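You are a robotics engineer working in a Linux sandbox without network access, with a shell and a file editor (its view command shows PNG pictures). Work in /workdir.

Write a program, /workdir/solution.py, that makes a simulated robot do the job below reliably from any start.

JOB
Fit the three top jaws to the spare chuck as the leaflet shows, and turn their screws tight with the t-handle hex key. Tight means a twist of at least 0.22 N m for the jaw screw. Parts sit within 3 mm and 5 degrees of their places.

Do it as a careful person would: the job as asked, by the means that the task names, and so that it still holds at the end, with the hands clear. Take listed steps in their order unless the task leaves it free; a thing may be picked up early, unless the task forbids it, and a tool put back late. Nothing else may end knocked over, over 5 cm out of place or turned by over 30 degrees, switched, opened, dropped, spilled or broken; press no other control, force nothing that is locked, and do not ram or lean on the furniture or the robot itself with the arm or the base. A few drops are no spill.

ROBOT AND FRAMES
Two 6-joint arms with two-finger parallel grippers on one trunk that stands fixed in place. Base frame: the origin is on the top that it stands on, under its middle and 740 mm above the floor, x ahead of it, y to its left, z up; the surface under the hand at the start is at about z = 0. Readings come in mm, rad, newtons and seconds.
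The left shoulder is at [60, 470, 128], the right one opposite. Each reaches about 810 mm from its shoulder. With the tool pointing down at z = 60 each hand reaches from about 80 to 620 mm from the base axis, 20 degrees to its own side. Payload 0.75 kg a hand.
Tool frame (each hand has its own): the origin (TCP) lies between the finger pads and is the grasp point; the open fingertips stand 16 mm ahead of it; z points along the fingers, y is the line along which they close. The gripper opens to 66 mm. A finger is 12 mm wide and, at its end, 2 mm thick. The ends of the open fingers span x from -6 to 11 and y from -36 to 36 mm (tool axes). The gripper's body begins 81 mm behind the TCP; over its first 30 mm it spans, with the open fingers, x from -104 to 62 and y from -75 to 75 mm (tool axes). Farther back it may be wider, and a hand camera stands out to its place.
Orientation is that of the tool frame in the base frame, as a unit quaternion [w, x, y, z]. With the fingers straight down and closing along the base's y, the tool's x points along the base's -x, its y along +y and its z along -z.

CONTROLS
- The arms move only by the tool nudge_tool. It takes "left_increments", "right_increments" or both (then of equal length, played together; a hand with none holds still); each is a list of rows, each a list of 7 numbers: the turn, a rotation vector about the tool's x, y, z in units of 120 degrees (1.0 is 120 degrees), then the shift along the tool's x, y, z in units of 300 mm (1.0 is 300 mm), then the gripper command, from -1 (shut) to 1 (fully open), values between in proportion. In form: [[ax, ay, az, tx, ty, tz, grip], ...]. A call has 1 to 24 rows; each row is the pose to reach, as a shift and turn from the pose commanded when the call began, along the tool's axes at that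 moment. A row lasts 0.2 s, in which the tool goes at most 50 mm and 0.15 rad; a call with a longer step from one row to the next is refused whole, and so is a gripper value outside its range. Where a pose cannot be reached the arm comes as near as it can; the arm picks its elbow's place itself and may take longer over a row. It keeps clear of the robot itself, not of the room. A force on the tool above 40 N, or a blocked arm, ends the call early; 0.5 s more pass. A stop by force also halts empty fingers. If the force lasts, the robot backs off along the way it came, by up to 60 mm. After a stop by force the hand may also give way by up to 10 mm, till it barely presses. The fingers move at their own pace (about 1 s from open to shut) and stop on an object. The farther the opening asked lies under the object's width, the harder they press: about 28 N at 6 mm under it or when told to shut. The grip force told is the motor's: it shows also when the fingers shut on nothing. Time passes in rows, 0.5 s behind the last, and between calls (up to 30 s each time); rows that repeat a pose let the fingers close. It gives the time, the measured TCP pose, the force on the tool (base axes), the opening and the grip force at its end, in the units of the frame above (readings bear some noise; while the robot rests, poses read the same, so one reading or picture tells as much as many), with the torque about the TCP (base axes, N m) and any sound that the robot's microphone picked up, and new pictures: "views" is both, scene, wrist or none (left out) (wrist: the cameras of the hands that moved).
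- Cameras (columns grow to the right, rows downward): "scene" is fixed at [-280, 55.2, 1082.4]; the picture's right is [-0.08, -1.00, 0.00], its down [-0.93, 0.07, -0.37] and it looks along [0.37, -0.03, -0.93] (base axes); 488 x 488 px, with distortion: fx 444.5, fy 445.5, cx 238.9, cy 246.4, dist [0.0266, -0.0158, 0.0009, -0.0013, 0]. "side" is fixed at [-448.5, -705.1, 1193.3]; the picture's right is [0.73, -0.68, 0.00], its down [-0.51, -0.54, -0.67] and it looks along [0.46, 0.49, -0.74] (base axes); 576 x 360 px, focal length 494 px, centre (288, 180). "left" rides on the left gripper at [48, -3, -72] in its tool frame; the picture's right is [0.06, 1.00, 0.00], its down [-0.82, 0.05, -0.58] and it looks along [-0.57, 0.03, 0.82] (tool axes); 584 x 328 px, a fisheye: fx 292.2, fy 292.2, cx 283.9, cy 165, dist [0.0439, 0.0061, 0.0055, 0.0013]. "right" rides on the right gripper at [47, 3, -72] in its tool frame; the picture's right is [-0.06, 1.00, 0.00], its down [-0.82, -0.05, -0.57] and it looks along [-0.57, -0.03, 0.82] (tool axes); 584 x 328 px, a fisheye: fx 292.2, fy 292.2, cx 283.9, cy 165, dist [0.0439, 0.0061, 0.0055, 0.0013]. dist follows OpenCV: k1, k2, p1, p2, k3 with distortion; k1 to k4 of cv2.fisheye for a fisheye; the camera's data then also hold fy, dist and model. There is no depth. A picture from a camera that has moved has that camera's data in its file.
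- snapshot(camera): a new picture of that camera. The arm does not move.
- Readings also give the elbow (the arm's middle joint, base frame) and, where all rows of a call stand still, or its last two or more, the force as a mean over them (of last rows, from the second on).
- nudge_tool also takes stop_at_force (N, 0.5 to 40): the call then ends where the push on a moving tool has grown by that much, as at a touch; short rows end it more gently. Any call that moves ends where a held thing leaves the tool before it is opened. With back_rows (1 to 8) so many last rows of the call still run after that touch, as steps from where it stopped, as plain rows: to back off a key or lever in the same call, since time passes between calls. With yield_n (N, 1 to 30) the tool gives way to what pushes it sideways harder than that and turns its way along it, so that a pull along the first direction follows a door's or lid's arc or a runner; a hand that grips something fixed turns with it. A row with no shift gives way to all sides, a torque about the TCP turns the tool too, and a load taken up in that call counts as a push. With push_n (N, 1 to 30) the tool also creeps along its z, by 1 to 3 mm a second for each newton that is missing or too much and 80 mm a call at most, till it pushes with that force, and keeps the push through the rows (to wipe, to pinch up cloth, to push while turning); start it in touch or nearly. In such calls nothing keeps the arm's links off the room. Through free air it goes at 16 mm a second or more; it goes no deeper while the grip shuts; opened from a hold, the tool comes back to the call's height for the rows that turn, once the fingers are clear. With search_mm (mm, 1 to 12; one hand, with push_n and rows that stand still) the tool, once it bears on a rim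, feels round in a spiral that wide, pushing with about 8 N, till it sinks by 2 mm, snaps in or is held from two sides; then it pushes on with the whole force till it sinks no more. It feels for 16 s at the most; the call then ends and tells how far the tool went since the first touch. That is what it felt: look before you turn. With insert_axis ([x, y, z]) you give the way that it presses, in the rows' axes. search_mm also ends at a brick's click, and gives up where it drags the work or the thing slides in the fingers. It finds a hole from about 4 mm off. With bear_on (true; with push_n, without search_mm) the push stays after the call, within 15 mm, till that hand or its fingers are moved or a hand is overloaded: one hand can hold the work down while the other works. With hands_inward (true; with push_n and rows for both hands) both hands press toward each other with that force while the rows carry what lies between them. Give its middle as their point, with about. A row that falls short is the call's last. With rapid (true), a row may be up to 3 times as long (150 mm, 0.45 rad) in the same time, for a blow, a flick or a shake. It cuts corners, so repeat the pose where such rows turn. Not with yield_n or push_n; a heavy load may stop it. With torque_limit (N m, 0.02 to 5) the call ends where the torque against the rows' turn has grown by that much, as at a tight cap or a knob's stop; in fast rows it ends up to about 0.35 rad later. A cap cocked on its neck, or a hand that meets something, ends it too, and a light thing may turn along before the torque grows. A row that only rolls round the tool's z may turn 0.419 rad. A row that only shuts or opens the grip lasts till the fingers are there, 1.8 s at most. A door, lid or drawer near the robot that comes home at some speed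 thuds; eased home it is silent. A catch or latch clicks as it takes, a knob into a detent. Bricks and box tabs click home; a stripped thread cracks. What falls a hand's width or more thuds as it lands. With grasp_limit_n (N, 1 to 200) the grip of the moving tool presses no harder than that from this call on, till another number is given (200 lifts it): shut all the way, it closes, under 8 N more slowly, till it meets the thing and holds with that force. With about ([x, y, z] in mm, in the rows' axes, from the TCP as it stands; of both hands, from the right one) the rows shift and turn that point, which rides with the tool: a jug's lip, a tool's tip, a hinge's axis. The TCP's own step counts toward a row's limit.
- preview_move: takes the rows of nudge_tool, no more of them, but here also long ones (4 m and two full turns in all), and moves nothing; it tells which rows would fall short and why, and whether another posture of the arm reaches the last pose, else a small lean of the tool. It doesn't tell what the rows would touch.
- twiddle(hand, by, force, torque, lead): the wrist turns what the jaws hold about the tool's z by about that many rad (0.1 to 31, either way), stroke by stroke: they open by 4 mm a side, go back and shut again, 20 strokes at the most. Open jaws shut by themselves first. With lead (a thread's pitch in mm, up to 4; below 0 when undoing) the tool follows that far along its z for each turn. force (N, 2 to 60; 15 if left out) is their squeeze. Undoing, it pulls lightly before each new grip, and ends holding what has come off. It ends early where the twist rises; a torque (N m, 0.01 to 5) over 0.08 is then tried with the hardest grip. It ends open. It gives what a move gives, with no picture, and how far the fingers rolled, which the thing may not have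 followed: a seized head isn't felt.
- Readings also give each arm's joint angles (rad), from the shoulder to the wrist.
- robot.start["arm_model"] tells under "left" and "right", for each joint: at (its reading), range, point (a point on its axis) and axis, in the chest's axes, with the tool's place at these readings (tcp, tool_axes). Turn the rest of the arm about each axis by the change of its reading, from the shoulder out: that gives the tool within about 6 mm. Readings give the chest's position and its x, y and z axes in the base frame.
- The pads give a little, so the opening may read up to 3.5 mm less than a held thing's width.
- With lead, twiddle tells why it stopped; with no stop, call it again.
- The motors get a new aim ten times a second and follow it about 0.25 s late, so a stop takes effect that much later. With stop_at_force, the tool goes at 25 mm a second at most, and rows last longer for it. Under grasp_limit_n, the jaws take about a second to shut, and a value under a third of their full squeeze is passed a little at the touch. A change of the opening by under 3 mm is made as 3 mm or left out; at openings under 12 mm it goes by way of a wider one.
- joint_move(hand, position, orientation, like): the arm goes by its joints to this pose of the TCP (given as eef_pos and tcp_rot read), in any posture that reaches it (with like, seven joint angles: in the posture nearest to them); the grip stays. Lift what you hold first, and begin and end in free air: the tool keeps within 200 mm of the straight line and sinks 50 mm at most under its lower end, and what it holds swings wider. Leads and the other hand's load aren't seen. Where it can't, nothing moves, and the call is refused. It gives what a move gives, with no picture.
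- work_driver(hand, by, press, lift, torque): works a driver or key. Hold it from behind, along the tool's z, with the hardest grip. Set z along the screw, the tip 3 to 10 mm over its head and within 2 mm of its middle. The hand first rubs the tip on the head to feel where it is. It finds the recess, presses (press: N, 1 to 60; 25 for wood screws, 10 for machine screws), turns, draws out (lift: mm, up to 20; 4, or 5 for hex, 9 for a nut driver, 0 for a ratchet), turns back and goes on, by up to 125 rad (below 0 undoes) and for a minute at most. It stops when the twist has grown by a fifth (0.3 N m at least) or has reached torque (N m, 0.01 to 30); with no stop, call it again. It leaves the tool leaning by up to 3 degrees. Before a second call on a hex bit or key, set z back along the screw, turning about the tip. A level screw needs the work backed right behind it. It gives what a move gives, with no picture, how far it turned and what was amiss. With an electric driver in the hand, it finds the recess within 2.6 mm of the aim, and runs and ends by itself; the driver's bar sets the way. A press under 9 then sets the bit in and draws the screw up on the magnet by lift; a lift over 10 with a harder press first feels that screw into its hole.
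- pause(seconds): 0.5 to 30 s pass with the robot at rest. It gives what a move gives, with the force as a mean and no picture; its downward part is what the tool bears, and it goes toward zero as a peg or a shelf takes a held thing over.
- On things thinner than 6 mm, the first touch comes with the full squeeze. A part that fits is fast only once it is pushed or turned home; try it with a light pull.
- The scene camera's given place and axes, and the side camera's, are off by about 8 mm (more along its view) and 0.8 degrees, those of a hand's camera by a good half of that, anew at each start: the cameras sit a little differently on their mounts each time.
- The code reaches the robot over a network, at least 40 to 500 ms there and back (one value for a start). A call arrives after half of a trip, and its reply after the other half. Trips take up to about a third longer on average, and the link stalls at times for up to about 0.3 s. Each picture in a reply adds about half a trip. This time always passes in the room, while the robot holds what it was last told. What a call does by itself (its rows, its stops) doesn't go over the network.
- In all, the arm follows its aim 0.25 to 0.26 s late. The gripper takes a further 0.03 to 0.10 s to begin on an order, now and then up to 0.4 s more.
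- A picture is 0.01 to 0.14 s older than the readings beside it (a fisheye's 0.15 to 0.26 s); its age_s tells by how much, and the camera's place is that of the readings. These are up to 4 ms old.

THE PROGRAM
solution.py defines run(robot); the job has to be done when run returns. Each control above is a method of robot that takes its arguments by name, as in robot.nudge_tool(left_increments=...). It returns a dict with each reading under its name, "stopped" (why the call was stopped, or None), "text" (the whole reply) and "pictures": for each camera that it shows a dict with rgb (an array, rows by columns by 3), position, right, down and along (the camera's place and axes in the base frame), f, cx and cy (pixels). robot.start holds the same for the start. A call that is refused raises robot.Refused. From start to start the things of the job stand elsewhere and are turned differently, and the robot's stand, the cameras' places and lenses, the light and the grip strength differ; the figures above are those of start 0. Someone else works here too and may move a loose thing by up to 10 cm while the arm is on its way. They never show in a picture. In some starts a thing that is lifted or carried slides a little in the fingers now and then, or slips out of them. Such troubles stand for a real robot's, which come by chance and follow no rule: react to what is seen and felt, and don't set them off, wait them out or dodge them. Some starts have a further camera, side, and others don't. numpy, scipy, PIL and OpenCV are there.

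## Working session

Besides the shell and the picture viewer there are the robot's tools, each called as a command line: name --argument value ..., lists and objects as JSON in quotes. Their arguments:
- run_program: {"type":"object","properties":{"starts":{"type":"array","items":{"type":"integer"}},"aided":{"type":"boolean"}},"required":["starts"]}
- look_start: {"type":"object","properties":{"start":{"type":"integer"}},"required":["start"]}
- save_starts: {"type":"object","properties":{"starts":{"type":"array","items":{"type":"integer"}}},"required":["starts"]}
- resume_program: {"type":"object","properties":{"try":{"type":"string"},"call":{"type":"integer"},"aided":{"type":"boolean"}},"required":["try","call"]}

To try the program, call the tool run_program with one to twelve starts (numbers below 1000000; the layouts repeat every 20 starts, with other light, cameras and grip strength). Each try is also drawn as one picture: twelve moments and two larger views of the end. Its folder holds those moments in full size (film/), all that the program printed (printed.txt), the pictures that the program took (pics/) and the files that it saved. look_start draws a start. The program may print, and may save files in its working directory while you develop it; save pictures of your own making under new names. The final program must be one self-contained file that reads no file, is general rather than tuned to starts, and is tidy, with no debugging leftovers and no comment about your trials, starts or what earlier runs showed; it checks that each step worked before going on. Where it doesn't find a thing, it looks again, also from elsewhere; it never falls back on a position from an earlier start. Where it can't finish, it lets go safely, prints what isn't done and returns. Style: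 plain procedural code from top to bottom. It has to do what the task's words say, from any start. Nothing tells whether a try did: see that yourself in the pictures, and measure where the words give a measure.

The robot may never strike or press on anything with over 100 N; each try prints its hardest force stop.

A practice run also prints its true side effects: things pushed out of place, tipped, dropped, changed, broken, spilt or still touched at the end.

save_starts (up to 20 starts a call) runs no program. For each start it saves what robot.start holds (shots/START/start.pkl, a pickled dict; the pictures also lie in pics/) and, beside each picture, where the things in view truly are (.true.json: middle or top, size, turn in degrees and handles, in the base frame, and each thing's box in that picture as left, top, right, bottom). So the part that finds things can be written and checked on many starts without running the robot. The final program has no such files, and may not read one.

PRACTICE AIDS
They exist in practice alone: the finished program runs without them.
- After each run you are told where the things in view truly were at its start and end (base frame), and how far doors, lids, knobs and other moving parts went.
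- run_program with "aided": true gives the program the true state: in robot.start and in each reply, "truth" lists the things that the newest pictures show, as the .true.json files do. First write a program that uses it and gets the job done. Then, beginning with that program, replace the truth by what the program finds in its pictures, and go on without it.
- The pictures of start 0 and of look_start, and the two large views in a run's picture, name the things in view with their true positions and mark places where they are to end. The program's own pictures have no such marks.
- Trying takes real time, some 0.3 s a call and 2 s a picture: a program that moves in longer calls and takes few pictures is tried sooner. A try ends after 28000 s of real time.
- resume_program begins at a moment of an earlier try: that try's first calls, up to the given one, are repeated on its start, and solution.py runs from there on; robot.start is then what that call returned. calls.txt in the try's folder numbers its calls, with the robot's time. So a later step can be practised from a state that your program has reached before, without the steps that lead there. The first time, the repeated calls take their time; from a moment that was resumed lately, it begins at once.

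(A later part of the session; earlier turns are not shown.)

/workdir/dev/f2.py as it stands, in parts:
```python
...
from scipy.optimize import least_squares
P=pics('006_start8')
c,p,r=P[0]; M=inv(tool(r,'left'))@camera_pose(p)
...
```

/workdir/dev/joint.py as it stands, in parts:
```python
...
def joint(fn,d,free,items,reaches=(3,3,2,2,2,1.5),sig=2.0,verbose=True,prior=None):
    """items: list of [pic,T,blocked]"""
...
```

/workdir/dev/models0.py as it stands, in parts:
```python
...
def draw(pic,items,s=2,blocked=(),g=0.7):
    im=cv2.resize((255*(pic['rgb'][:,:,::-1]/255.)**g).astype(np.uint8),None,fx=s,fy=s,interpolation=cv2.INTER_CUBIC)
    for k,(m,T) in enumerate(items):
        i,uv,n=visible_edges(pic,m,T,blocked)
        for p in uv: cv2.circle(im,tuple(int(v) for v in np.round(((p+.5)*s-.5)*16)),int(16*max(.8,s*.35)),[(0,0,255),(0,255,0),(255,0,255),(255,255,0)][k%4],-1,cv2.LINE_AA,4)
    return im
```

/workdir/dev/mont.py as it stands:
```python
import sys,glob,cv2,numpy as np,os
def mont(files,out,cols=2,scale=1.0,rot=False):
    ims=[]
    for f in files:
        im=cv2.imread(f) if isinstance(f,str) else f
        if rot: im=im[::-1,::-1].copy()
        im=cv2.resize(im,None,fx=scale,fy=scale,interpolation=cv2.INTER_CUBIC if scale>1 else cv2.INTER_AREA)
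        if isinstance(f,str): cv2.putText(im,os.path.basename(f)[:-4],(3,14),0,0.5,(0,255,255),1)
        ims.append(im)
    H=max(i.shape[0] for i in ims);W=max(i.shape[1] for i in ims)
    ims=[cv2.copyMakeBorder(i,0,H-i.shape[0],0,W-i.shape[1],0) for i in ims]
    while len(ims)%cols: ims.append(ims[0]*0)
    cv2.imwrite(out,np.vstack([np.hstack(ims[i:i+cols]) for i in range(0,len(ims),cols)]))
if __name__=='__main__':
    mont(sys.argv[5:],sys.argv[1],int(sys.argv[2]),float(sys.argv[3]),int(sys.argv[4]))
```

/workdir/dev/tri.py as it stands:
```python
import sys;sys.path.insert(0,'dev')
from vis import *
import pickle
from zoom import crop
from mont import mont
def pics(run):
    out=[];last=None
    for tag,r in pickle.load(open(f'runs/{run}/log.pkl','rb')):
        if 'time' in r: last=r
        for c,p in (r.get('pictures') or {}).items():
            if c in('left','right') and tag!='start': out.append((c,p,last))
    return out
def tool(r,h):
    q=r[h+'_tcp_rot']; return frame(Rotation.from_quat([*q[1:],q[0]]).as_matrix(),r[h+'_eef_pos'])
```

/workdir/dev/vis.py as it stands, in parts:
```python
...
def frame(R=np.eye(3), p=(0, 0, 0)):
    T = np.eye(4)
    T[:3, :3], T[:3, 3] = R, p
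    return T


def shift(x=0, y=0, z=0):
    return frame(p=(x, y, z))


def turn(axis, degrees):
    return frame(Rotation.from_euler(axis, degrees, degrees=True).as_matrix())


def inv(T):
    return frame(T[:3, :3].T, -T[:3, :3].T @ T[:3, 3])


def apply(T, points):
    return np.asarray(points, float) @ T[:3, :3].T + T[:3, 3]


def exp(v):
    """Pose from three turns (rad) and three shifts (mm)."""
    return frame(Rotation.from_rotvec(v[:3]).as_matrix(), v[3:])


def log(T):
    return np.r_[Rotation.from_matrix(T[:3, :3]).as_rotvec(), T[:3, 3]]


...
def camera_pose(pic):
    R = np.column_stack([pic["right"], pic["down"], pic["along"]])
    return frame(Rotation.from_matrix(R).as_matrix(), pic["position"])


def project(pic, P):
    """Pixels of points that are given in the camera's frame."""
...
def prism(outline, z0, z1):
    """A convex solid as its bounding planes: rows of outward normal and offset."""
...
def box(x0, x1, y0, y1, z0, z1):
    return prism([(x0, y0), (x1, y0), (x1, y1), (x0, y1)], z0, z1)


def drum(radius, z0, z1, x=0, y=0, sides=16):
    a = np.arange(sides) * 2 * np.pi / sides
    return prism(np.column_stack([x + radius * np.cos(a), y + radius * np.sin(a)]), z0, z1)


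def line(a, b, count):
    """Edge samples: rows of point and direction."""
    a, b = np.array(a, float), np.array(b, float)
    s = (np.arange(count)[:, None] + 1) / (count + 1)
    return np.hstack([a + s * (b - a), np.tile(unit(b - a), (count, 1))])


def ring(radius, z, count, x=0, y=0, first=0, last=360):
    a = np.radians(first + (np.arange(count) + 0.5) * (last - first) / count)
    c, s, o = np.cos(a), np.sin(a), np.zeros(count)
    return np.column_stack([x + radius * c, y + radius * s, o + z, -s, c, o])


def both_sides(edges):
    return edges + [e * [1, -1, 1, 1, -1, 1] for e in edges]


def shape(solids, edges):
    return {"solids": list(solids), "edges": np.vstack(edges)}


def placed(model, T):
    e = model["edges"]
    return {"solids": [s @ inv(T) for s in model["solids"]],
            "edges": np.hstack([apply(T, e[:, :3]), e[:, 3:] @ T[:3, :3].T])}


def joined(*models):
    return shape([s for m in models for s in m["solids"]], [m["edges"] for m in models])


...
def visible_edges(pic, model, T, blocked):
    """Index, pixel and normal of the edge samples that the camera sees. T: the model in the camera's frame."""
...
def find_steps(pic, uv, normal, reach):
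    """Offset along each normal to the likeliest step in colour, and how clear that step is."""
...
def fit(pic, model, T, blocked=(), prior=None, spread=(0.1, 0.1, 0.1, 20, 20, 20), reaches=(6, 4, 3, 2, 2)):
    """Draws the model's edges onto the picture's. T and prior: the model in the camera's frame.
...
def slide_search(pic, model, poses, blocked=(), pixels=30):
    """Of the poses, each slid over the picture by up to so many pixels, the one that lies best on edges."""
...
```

View /workdir/v/a.png

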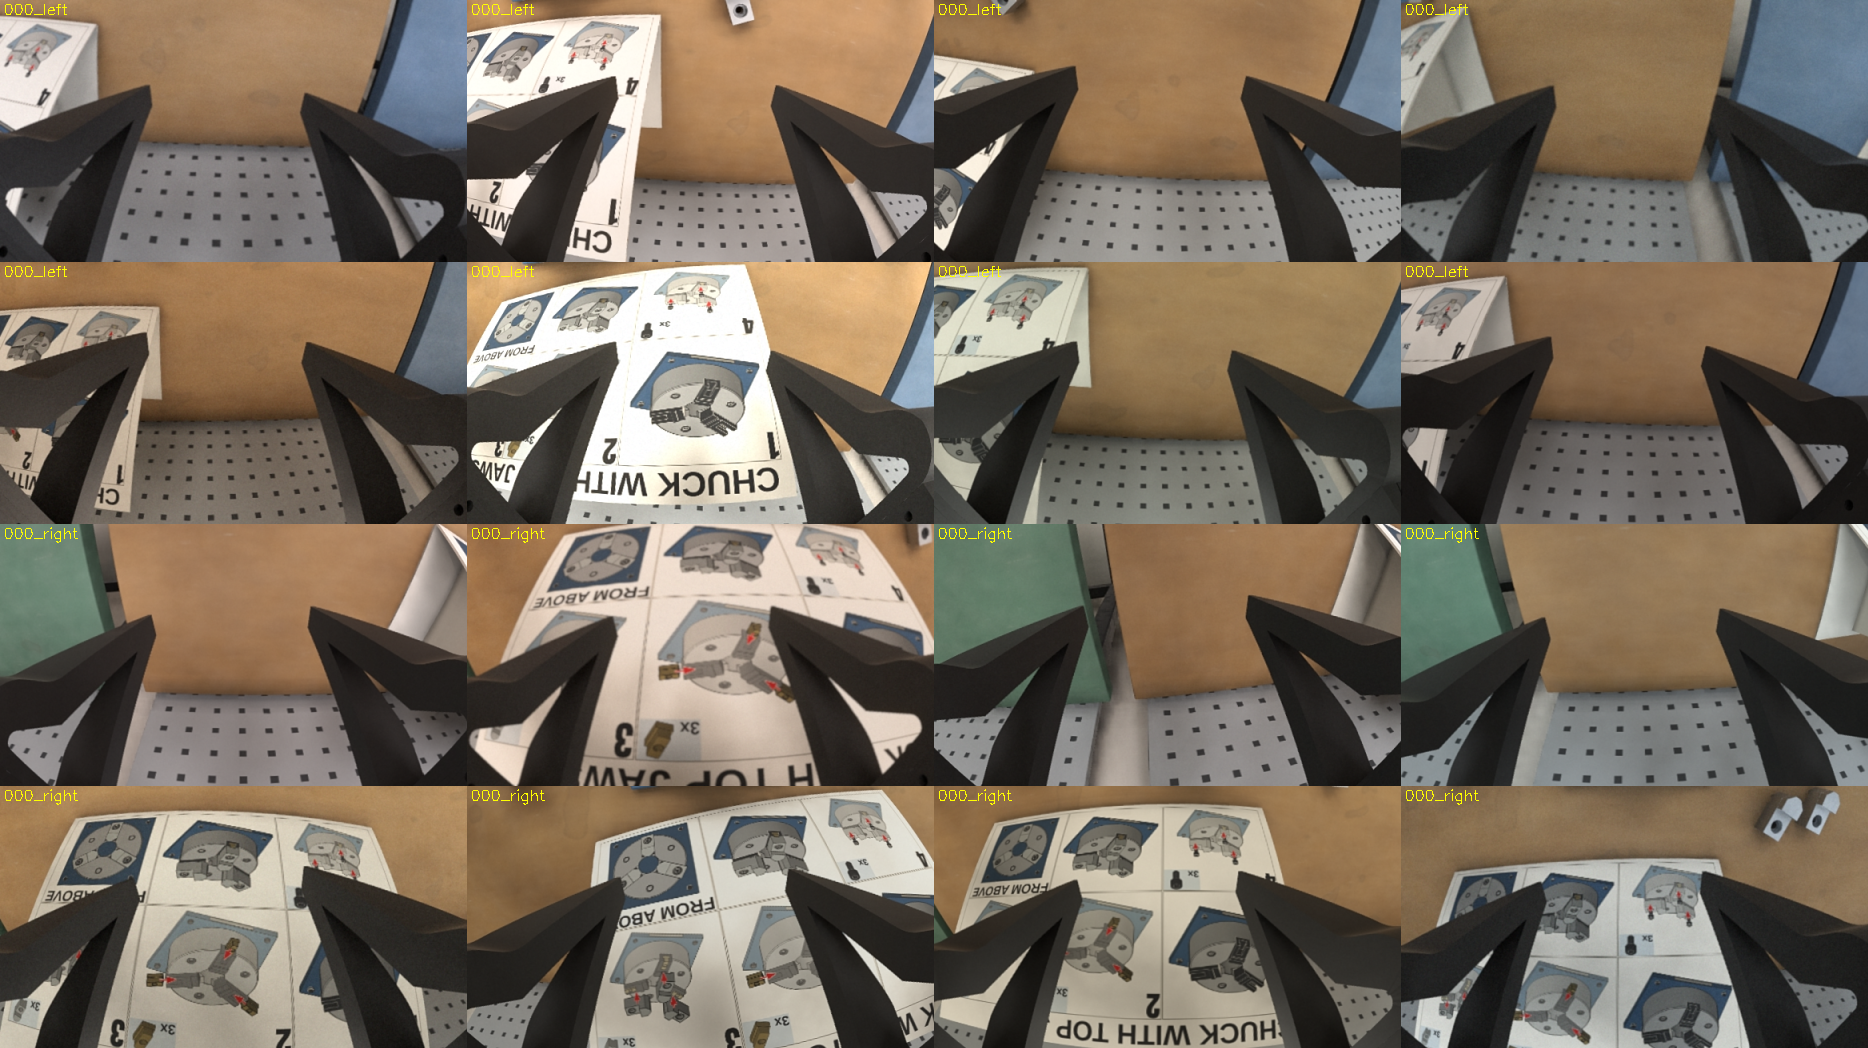

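```bash
cd /workdir && cat >> dev/vis.py <<'EOF'


def hull(points):
    from scipy.spatial import ConvexHull
    return np.unique(np.round(ConvexHull(np.array(points, float)).equations, 6), axis=0)
EOF
cat > dev/f3.py <<'EOF'
from joint import *
import joint as JJ
FI=dict(xa=10.1,ya=0.2,za=14,xb=0.9,yb=0,zb=13,yo=1.0,xc=19.6,yc=26,xd=-19,yd=5.5)
def fingers(d,w):
    g=type('g',(),d); h=np.array([0,w/2,0])
    a,b,o,c,e=[np.array(v)+h for v in ((g.xa,g.ya,g.za),(g.xb,g.yb,g.zb),(g.xa,g.yo,g.za),(g.xc,g.yc,-40),(g.xd,g.yd,-40))]
    return shape([],both_sides([line(a,b,6),line(o,c,40)[:30],line(b,e,40)[:36]]))
items=[];W=[];Ms=[]
for n in range(20):
    r=pickle.load(open(f'shots/{n}/start.pkl','rb'))
    for h in('left','right'):
        items.append((r['pictures'][h],r,h,n))
for c,p,r in pics('006_start8')[:16]:
    if r[c+'_width']>5: items.append((p,r,c,100))
# joint fit with one mount per (start,hand)
d=dict(FI); free=list(FI)
mounts={}
for p,r,h,n in items:
    if (n,h) in mounts: continue
    T0=inv(camera_pose(p))@tool(r,h); m=fingers(d,r[h+'_width'])
    T,s=slide_search(p,m,[T0@shift(z=z) for z in(-6,-3,0,3,6)],pixels=25)
    T,sh,H=fit(p,m,T,prior=T0,spread=(.02,.02,.02,5,5,5))
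    mounts[n,h]=[T,T0]
for reach in (4,3,3,2,2,2,1.5,1.5):
    keys=list(mounts); N=len(free)+6*len(keys); A=np.zeros((N,N)); b=np.zeros(N); A[:len(free),:len(free)]=np.eye(len(free))*.01; shs=[]
    for p,r,h,n in items:
        T=mounts[n,h][0]; w_=r[h+'_width']; m=fingers(d,w_); i,uv,nr=visible_edges(p,m,T,())
        off,cl=find_steps(p,uv,nr,reach); w=cl/(1+(off/(.35*reach))**2)**2; P=m['edges'][i,:3]
        J=np.column_stack([((project(p,apply(T@exp(x),P))-uv)*nr).sum(1)/1e-4 for x in np.eye(6)*1e-4])
        K=np.column_stack([((project(p,apply(T,fingers({**d,k:d[k]+1e-3},w_)['edges'][i,:3]))-uv)*nr).sum(1)/1e-3 for k in free])
        idx=np.r_[np.arange(len(free)),len(free)+6*keys.index((n,h))+np.arange(6)]; F=np.hstack([K,J])
        A[np.ix_(idx,idx)]+=F.T@(w[:,None]*F); b[idx]+=F.T@(w*off); shs.append(np.mean(np.abs(off)<.6))
    for k,key in enumerate(keys):
        idx=len(free)+6*k+np.arange(6); pl=np.diag(1/np.array([.02,.02,.02,5,5,5])**2)
        A[np.ix_(idx,idx)]+=pl; b[idx]+=pl@log(inv(mounts[key][0])@mounts[key][1])
    x=np.linalg.solve(A,b)
    for k,v in zip(free,x): d[k]+=v
    for k,key in enumerate(keys): mounts[key][0]=mounts[key][0]@exp(x[len(free)+6*k:][:6])
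print({k:round(v,2) for k,v in d.items()}); print(np.round(shs,2))
E={k:log(inv(v[1])@v[0]) for k,v in mounts.items()}
for h in('left','right'):
    e=np.array([v for k,v in E.items() if k[1]==h and k[0]<100]); e[:,:3]*=57.3
    print(h,'err mean',np.round(e.mean(0),2),'sd',np.round(e.std(0),2))
    for j in (0,1):
        e=np.array([log(inv(v[j])) for k,v in mounts.items() if k[1]==h and k[0]<100]); e[:,:3]*=57.3
        print(h,['fitted','reported'][j],np.round(e.mean(0),2),'sd',np.round(e.std(0),2))
    print(np.round(E[8,h],3),np.round(E[100,h],3))
pickle.dump((d,mounts),open('v/fi.pkl','wb'))
mont([draw(p,[(fingers(d,r[h+'_width']),mounts[n,h][0])],s=2) for p,r,h,n in [items[k] for k in (5,10,43,45)]],'v/a.png',2,.8)
EOF
python3 dev/f3.py
```

```text
{'xa': np.float64(10.42), 'ya': np.float64(-0.07), 'za': np.float64(13.78), 'xb': np.float64(0.64), 'yb': np.float64(-0.14), 'zb': np.float64(13.66), 'yo': np.float64(1.99), 'xc': np.float64(21.05), 'yc': np.float64(25.24), 'xd': np.float64(-19.17), 'yd': np.float64(5.37)}
[1.   0.99 1.   1.   0.59 1.   0.96 0.99 0.99 0.97 1.   0.99 0.96 0.99
 0.98 1.   0.97 0.99 0.99 0.99 1.   1.   0.97 0.99 0.99 0.76 0.92 0.98
 0.99 0.94 0.97 0.95 0.78 0.97 0.99 0.78 1.   0.98 1.   0.98 0.99 1.
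 1.   1.   1.   1.   0.99 1.   1.   0.99 0.99 1.   1.   1.  ]
left err mean [0.39 0.15 0.1  0.24 0.47 1.33] sd [0.23 1.28 0.24 3.03 2.47 3.99]
left fitted [-28.52 -26.28  83.6   47.36  -3.49 -71.68] sd [0.98 1.   0.38 2.39 2.15 4.44]
left reported [-28.08 -26.47  83.61  47.43  -2.46 -70.47] sd [0.07 0.1  0.05 0.73 0.45 0.58]
[ 1.000e-03 -1.000e-03 -4.000e-03 -1.202e+00  3.767e+00 -1.668e+00] [ 0.000e+00 -1.000e-03 -5.000e-03 -4.400e-02  3.590e+00 -1.803e+00]
right err mean [-0.04 -0.14 -0.16 -0.55 -1.06 -1.36] sd [0.23 0.24 0.22 2.71 3.37 3.46]
right fitted [-26.67 -28.49  90.36  47.22   4.06 -70.12] sd [0.28 0.26 0.26 3.14 2.96 3.53]
right reported [-26.85 -28.52  90.2   46.85   2.82 -71.36] sd [0.07 0.08 0.07 0.78 0.93 0.16]
[ 3.000e-03 -0.000e+00  2.000e-03  4.483e+00  1.210e-01  1.593e+00] [ 2.000e-03 -2.000e-03  0.000e+00  6.322e+00 -1.760e-01  1.503e+00]
```

View /workdir/v/a.png

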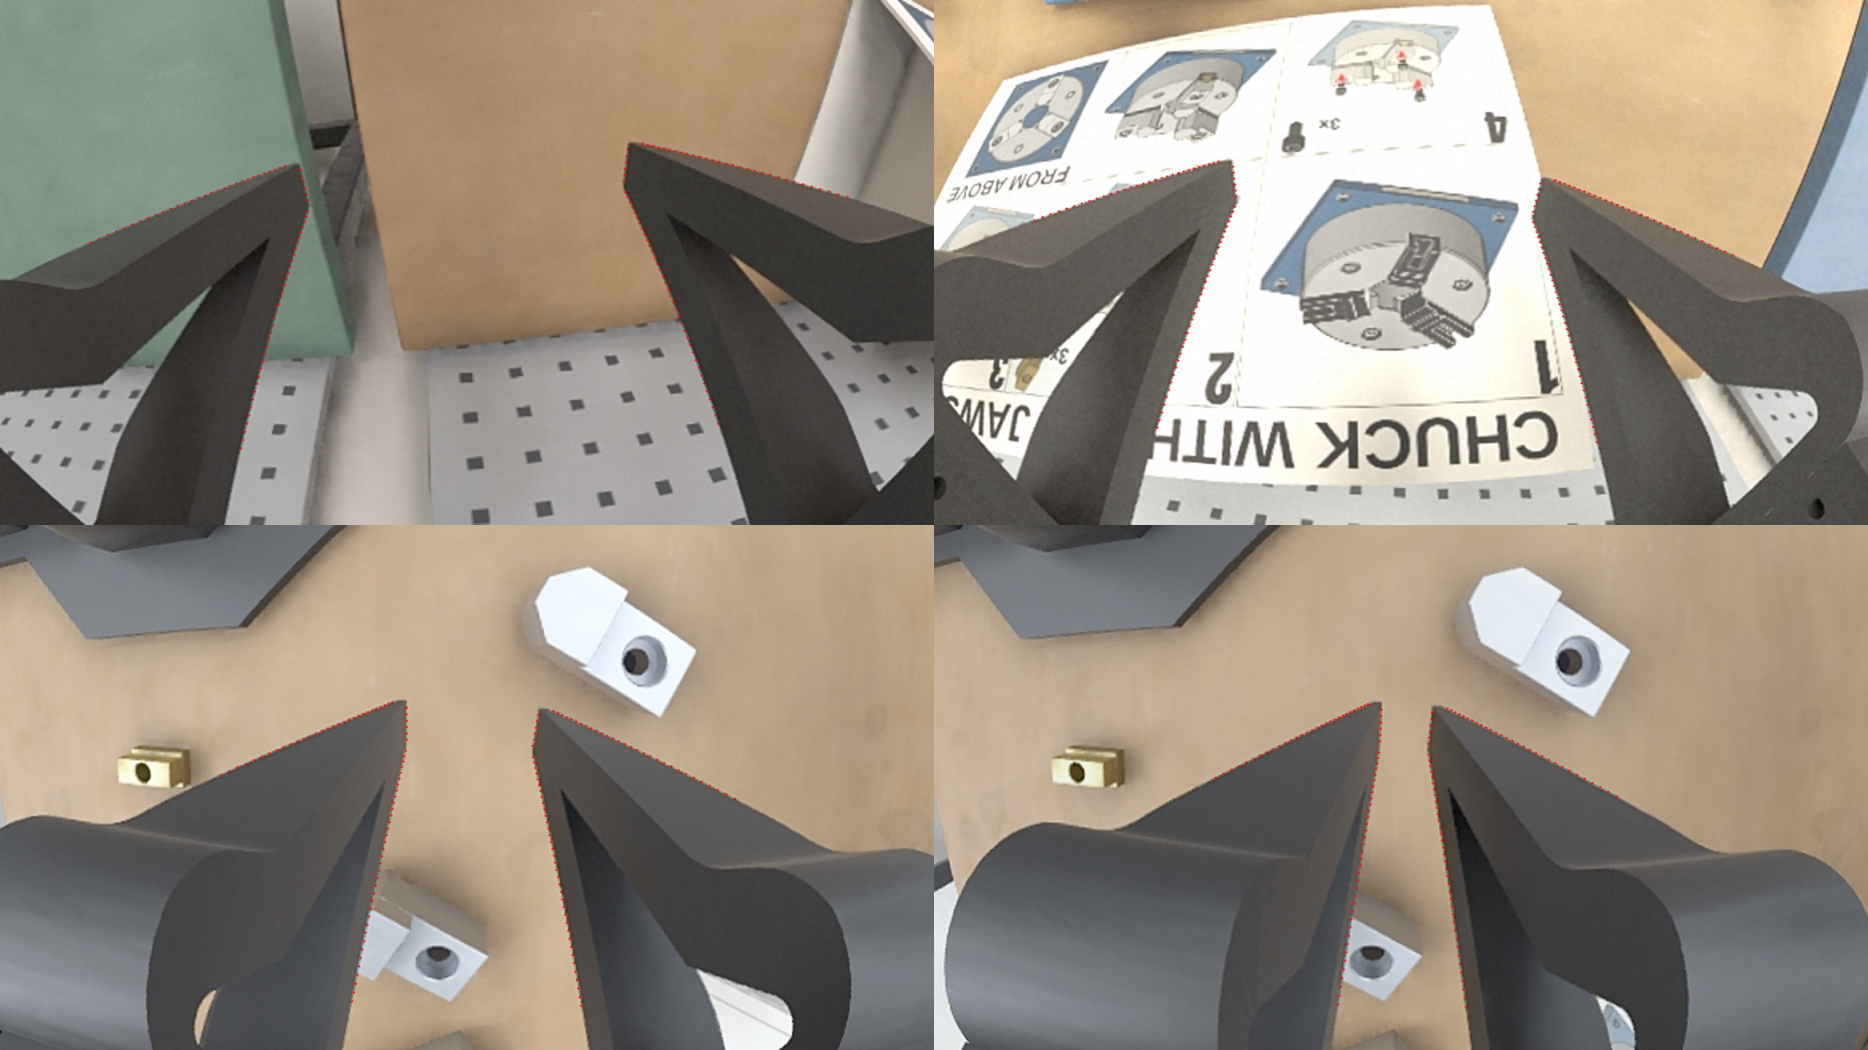

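```bash
cd /workdir && cat >> dev/vis.py <<'EOF'


def fingers(width):
    """The two fingers in the tool's frame."""
    h = width / 2
    tip = [(10.4, h - 0.1, 13.8), (0.6, h - 0.1, 13.7), (10.4, h + 2, 13.8), (0.6, h + 2, 13.7)]
    blade = tip + [(x, h + y, -40) for x in (21, -19.2) for y in (4, 25.2)]
    root = [(x, h + y, z) for x, z in ((22, -33), (31, -44), (31, -66), (-25, -66), (-19, -33)) for y in (3, 27)]
    solids = [hull(np.array(points) * [1, side, 1]) for points in (blade, root) for side in (1, -1)]
    edges = [line(tip[0], tip[1], 6), line(tip[2], (21.05, h + 25.24, -40), 40)[:30], line(tip[1], (-19.17, h + 5.37, -40), 40)[:36]]
    return shape(solids, both_sides(edges))
EOF
cat >> dev/joint.py <<'EOF'
_d,_m=pickle.load(open('v/fi.pkl','rb'))
MOUNT8={h:_m[100,h][0] for h in('left','right')}   # tool in camera frame, start 8
def blocked8(c,r): return placed(fingers(r[c+'_width']),MOUNT8[c])['solids']
def truecam8(c,r): return tool(r,c)@inv(MOUNT8[c])
def rect(p,T,ax,rng,s=6,g=.5):
    """ax: function (u,v)->xyz in model"""
    u,v=np.meshgrid(np.arange(rng[0],rng[1],1/s),np.arange(rng[3],rng[2],-1/s))
    uv=project(p,apply(T,np.stack(np.broadcast_arrays(*ax(u,v)),-1)))
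    im=cv2.remap(p['rgb'][:,:,::-1].copy(),uv.astype(np.float32),None,cv2.INTER_CUBIC)
    im=(255*(im/255.)**g).astype(np.uint8)
    for x in range(-200,200,5):
        X=int((x-rng[0])*s); Y=int((rng[3]-x)*s); l=12 if x%10==0 else 6
        cv2.line(im,(X,0),(X,l),(0,0,255),1); cv2.line(im,(0,Y),(l,Y),(0,0,255),1)
        if x%10==0: cv2.putText(im,str(x),(X-8,25),0,.45,(0,0,255),1); cv2.putText(im,str(x),(14,Y+4),0,.45,(0,0,255),1)
    return im
EOF
cat > dev/t.py <<'EOF'
from joint import *
from models0 import *
d,items=pickle.load(open('v/ch.pkl','rb'))
top=75+d['h']
ims=[rect(items[2][0],items[2][1],lambda u,v:(u,v,top),(-10,90,-25,25),s=9),rect(items[4][0],items[4][1],lambda u,v:(u,v,top),(-10,90,-25,25),s=9),
rect(items[2][0],items[2][1],lambda u,v:(u*.5-v*.866,u*.866+v*.5,75),(-10,90,-25,25),s=9),rect(items[1][0],items[1][1],lambda u,v:(u*.5+v*.866,-u*.866+v*.5,75),(-10,90,-25,25),s=9),
rect(items[7][0],items[7][1],lambda u,v:(83,u,top+v),(-25,25,-25,5),s=16,g=.4),rect(items[6][0],items[6][1],lambda u,v:(83,u,top+v),(-25,25,-25,5),s=16,g=.4)]
mont(ims,'v/a.png',2,1)
EOF
python3 dev/t.py
```

```text
(no output)
```

View /workdir/v/a.png

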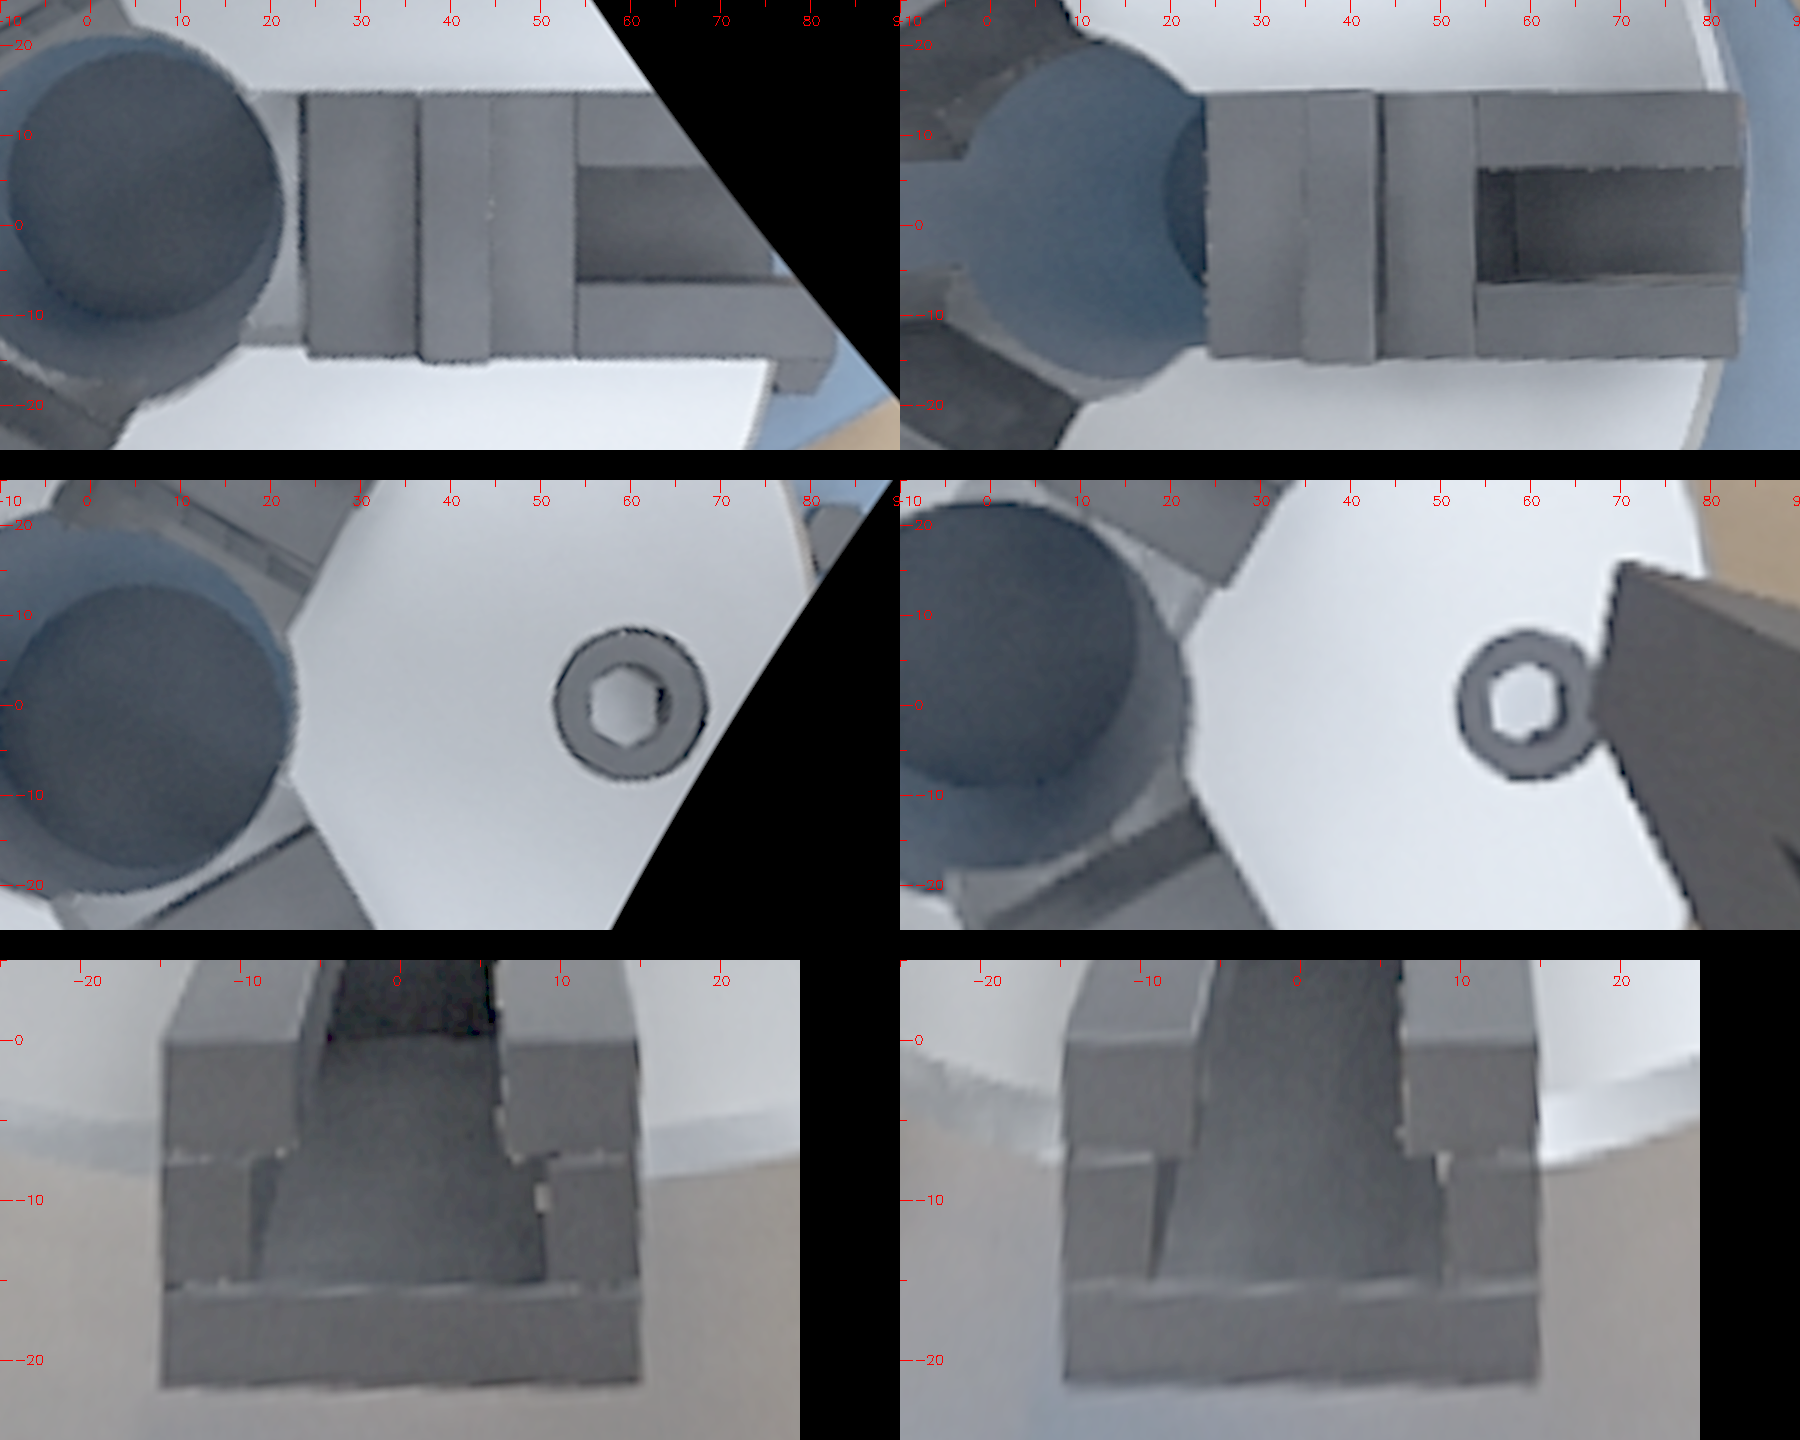

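```bash
cd /workdir && cat > dev/models1.py <<'EOF'
from vis import *
CH=dict(R=80.6,R2=82.5,ch=2,bore=23,br=60,bd=8.3,r0=24,r1=83,r2=54,w=15,h=8,sw=6.5,t0=36,t1=44,th=2.5,fl=15.5,lip=7.3,bot=21.6,lw=9.25)
def chuck(d=CH):
    g=type('g',(),d); T=0; H=-g.h
    solids=[box(g.r0,g.r2,-g.w,g.w,T-g.bot,T),box(g.r2,g.r1,g.sw,g.w,T-g.lip,T),box(g.r2,g.r1,-g.w,-g.sw,T-g.lip,T),
            box(g.r2,g.r1,g.lw,g.w,T-g.fl,T-g.lip+.2),box(g.r2,g.r1,-g.w,-g.lw,T-g.fl,T-g.lip+.2),box(g.r2,g.r1,-g.w,g.w,T-g.bot,T-g.fl),box(g.t0,g.t1,-g.w,g.w,T-1,T+g.th)]
    e=both_sides([line((g.r0,g.w,T),(g.t0,g.w,T),4),line((g.t1,g.w,T),(g.r1,g.w,T),18),line((g.t0,g.w,T+g.th),(g.t1,g.w,T+g.th),3),
        line((g.r0,g.w+.1,H),(77,g.w+.1,H),22),line((g.r2,g.sw,T),(g.r1,g.sw,T),14),line((g.r1,g.sw,T),(g.r1,g.w,T),4),
        line((g.r1,g.w,T-g.bot),(g.r1,g.w,T),9),line((g.r1,g.sw,T-g.lip),(g.r1,g.sw,T),3),line((g.r1,g.lw,T-g.lip),(g.r1,g.lw,T-g.fl),3)])
    e+=[line((g.r0,-g.w,T),(g.r0,g.w,T),10),line((g.r2,-g.sw,T),(g.r2,g.sw,T),6),line((g.r1,-g.w,T-g.bot),(g.r1,g.w,T-g.bot),12),line((g.r1,-g.lw,T-g.fl),(g.r1,g.lw,T-g.fl),8),
        line((g.t0,-g.w,T+g.th),(g.t0,g.w,T+g.th),8),line((g.t1,-g.w,T+g.th),(g.t1,g.w,T+g.th),8)]
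    e+=[ring(g.bd,H,24,g.br*.5,g.br*.866025),ring(g.R,H,40,first=13,last=107),ring(g.R2,H-g.ch,40,first=13,last=107),ring(g.bore,H,6,first=43,last=77)]
    a=np.radians(np.linspace(11,109,14))
    solids.append(prism([(20,g.w+.2)]+[(g.R*np.cos(x),g.R*np.sin(x)) for x in a]+[(20*-.5+(g.w+.2)*.866,20*.866+g.w*.5)],-60,H))
    one=shape(solids,e)
    m=joined(*[placed(one,turn('z',a)) for a in (0,120,240)]); m['solids'].append(drum(82,-80,-g.bot-.2,sides=24))
    return m
EOF
cat > dev/f1.py <<'EOF'
from joint import *
from models1 import *
d=dict(CH)
m=chuck(d)
P=pics('004_start8')[:11]+pics('005_start8')[:48:12]
items=[]
for c,p,r in P:
    bl=blocked8(c,r)
    T0=inv(truecam8(c,r))@shift(166,0,81)@turn('z',60)
    T,s=slide_search(p,m,[T0@turn('z',a)@shift(z=z) for a in (-3,0,3) for z in (-6,-3,0,3,6)],bl)
    T,sh,H=fit(p,m,T,bl)
    items.append([p,T,bl])
d=joint(chuck,d,'R R2 ch bore bd r0 r1 r2 w h sw t0 t1 th fl bot lw'.split(),items,reaches=(3,3,3,2,2,2,1.5,1.5))
for (c,p,r),(_,T,_) in zip(P,items):
    W=truecam8(c,r)@T@turn('z',-60)
    print(np.round(np.degrees(log(W)[:3]),1),np.round(W[:3,3],1))
pickle.dump((d,items),open('v/ch.pkl','wb'))
m=chuck(d)
mont([draw(p,[(m,T)],s=2,blocked=bl) for p,T,bl in [items[k] for k in (1,3,5,8)]],'v/a.png',2,0.85)
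EOF
python3 dev/f1.py;  python3 dev/mont.py v/b.png 4 0.8 0 $(ls runs/005_start8/pics/*left.png | sed -n 50,77p)
```

```text
R=80.55(0.03) R2=82.21(0.03) ch=2.33(0.03) bore=22.97(0.02) bd=8.60(0.01) r0=24.12(0.02) r1=82.86(0.03) r2=53.77(0.03) w=14.95(0.01) h=7.77(0.02) sw=6.50(0.01) t0=36.46(0.02) t1=43.75(0.03) th=2.66(0.03) fl=15.32(0.04) bot=21.79(0.04) lw=9.18(0.04)
shares [0.87 0.86 0.84 0.82 0.89 0.92 0.9  0.82 0.84 0.79 0.84 0.85 0.82 0.82
 0.82]
[ 0.7 -1.3  1. ] [163.6   2.1  79.5]
[ 0.5 -1.4  0.9] [162.5   1.9  79.6]
[ 0.5 -1.3  0.8] [161.4   1.2  79.6]
[ 0.6 -1.1  0.8] [161.5   2.2  78.8]
[ 0.2 -1.2  0.6] [162.7   0.6  79.7]
[ 0.5 -0.9  0.7] [162.8   1.4  78.2]
[ 0.7 -0.6  0.6] [162.4   2.1  76.8]
[ 0.9 -0.2  0.4] [161.6   2.6  75.4]
[ 1.1 -0.1  0.5] [161.    2.7  74.6]
[1.  0.1 0.3] [159.9   3.   75. ]
[ 1.2 -0.3  0.4] [161.8   2.3  74.2]
[ 0.5 -1.2  0.8] [162.4   1.9  79.1]
[ 0.4 -1.3  0.8] [162.3   1.8  79.2]
[ 0.4 -1.2  0.9] [162.5   1.5  79.5]
[ 0.4 -1.2  0.8] [162.3   1.9  79.3]
```

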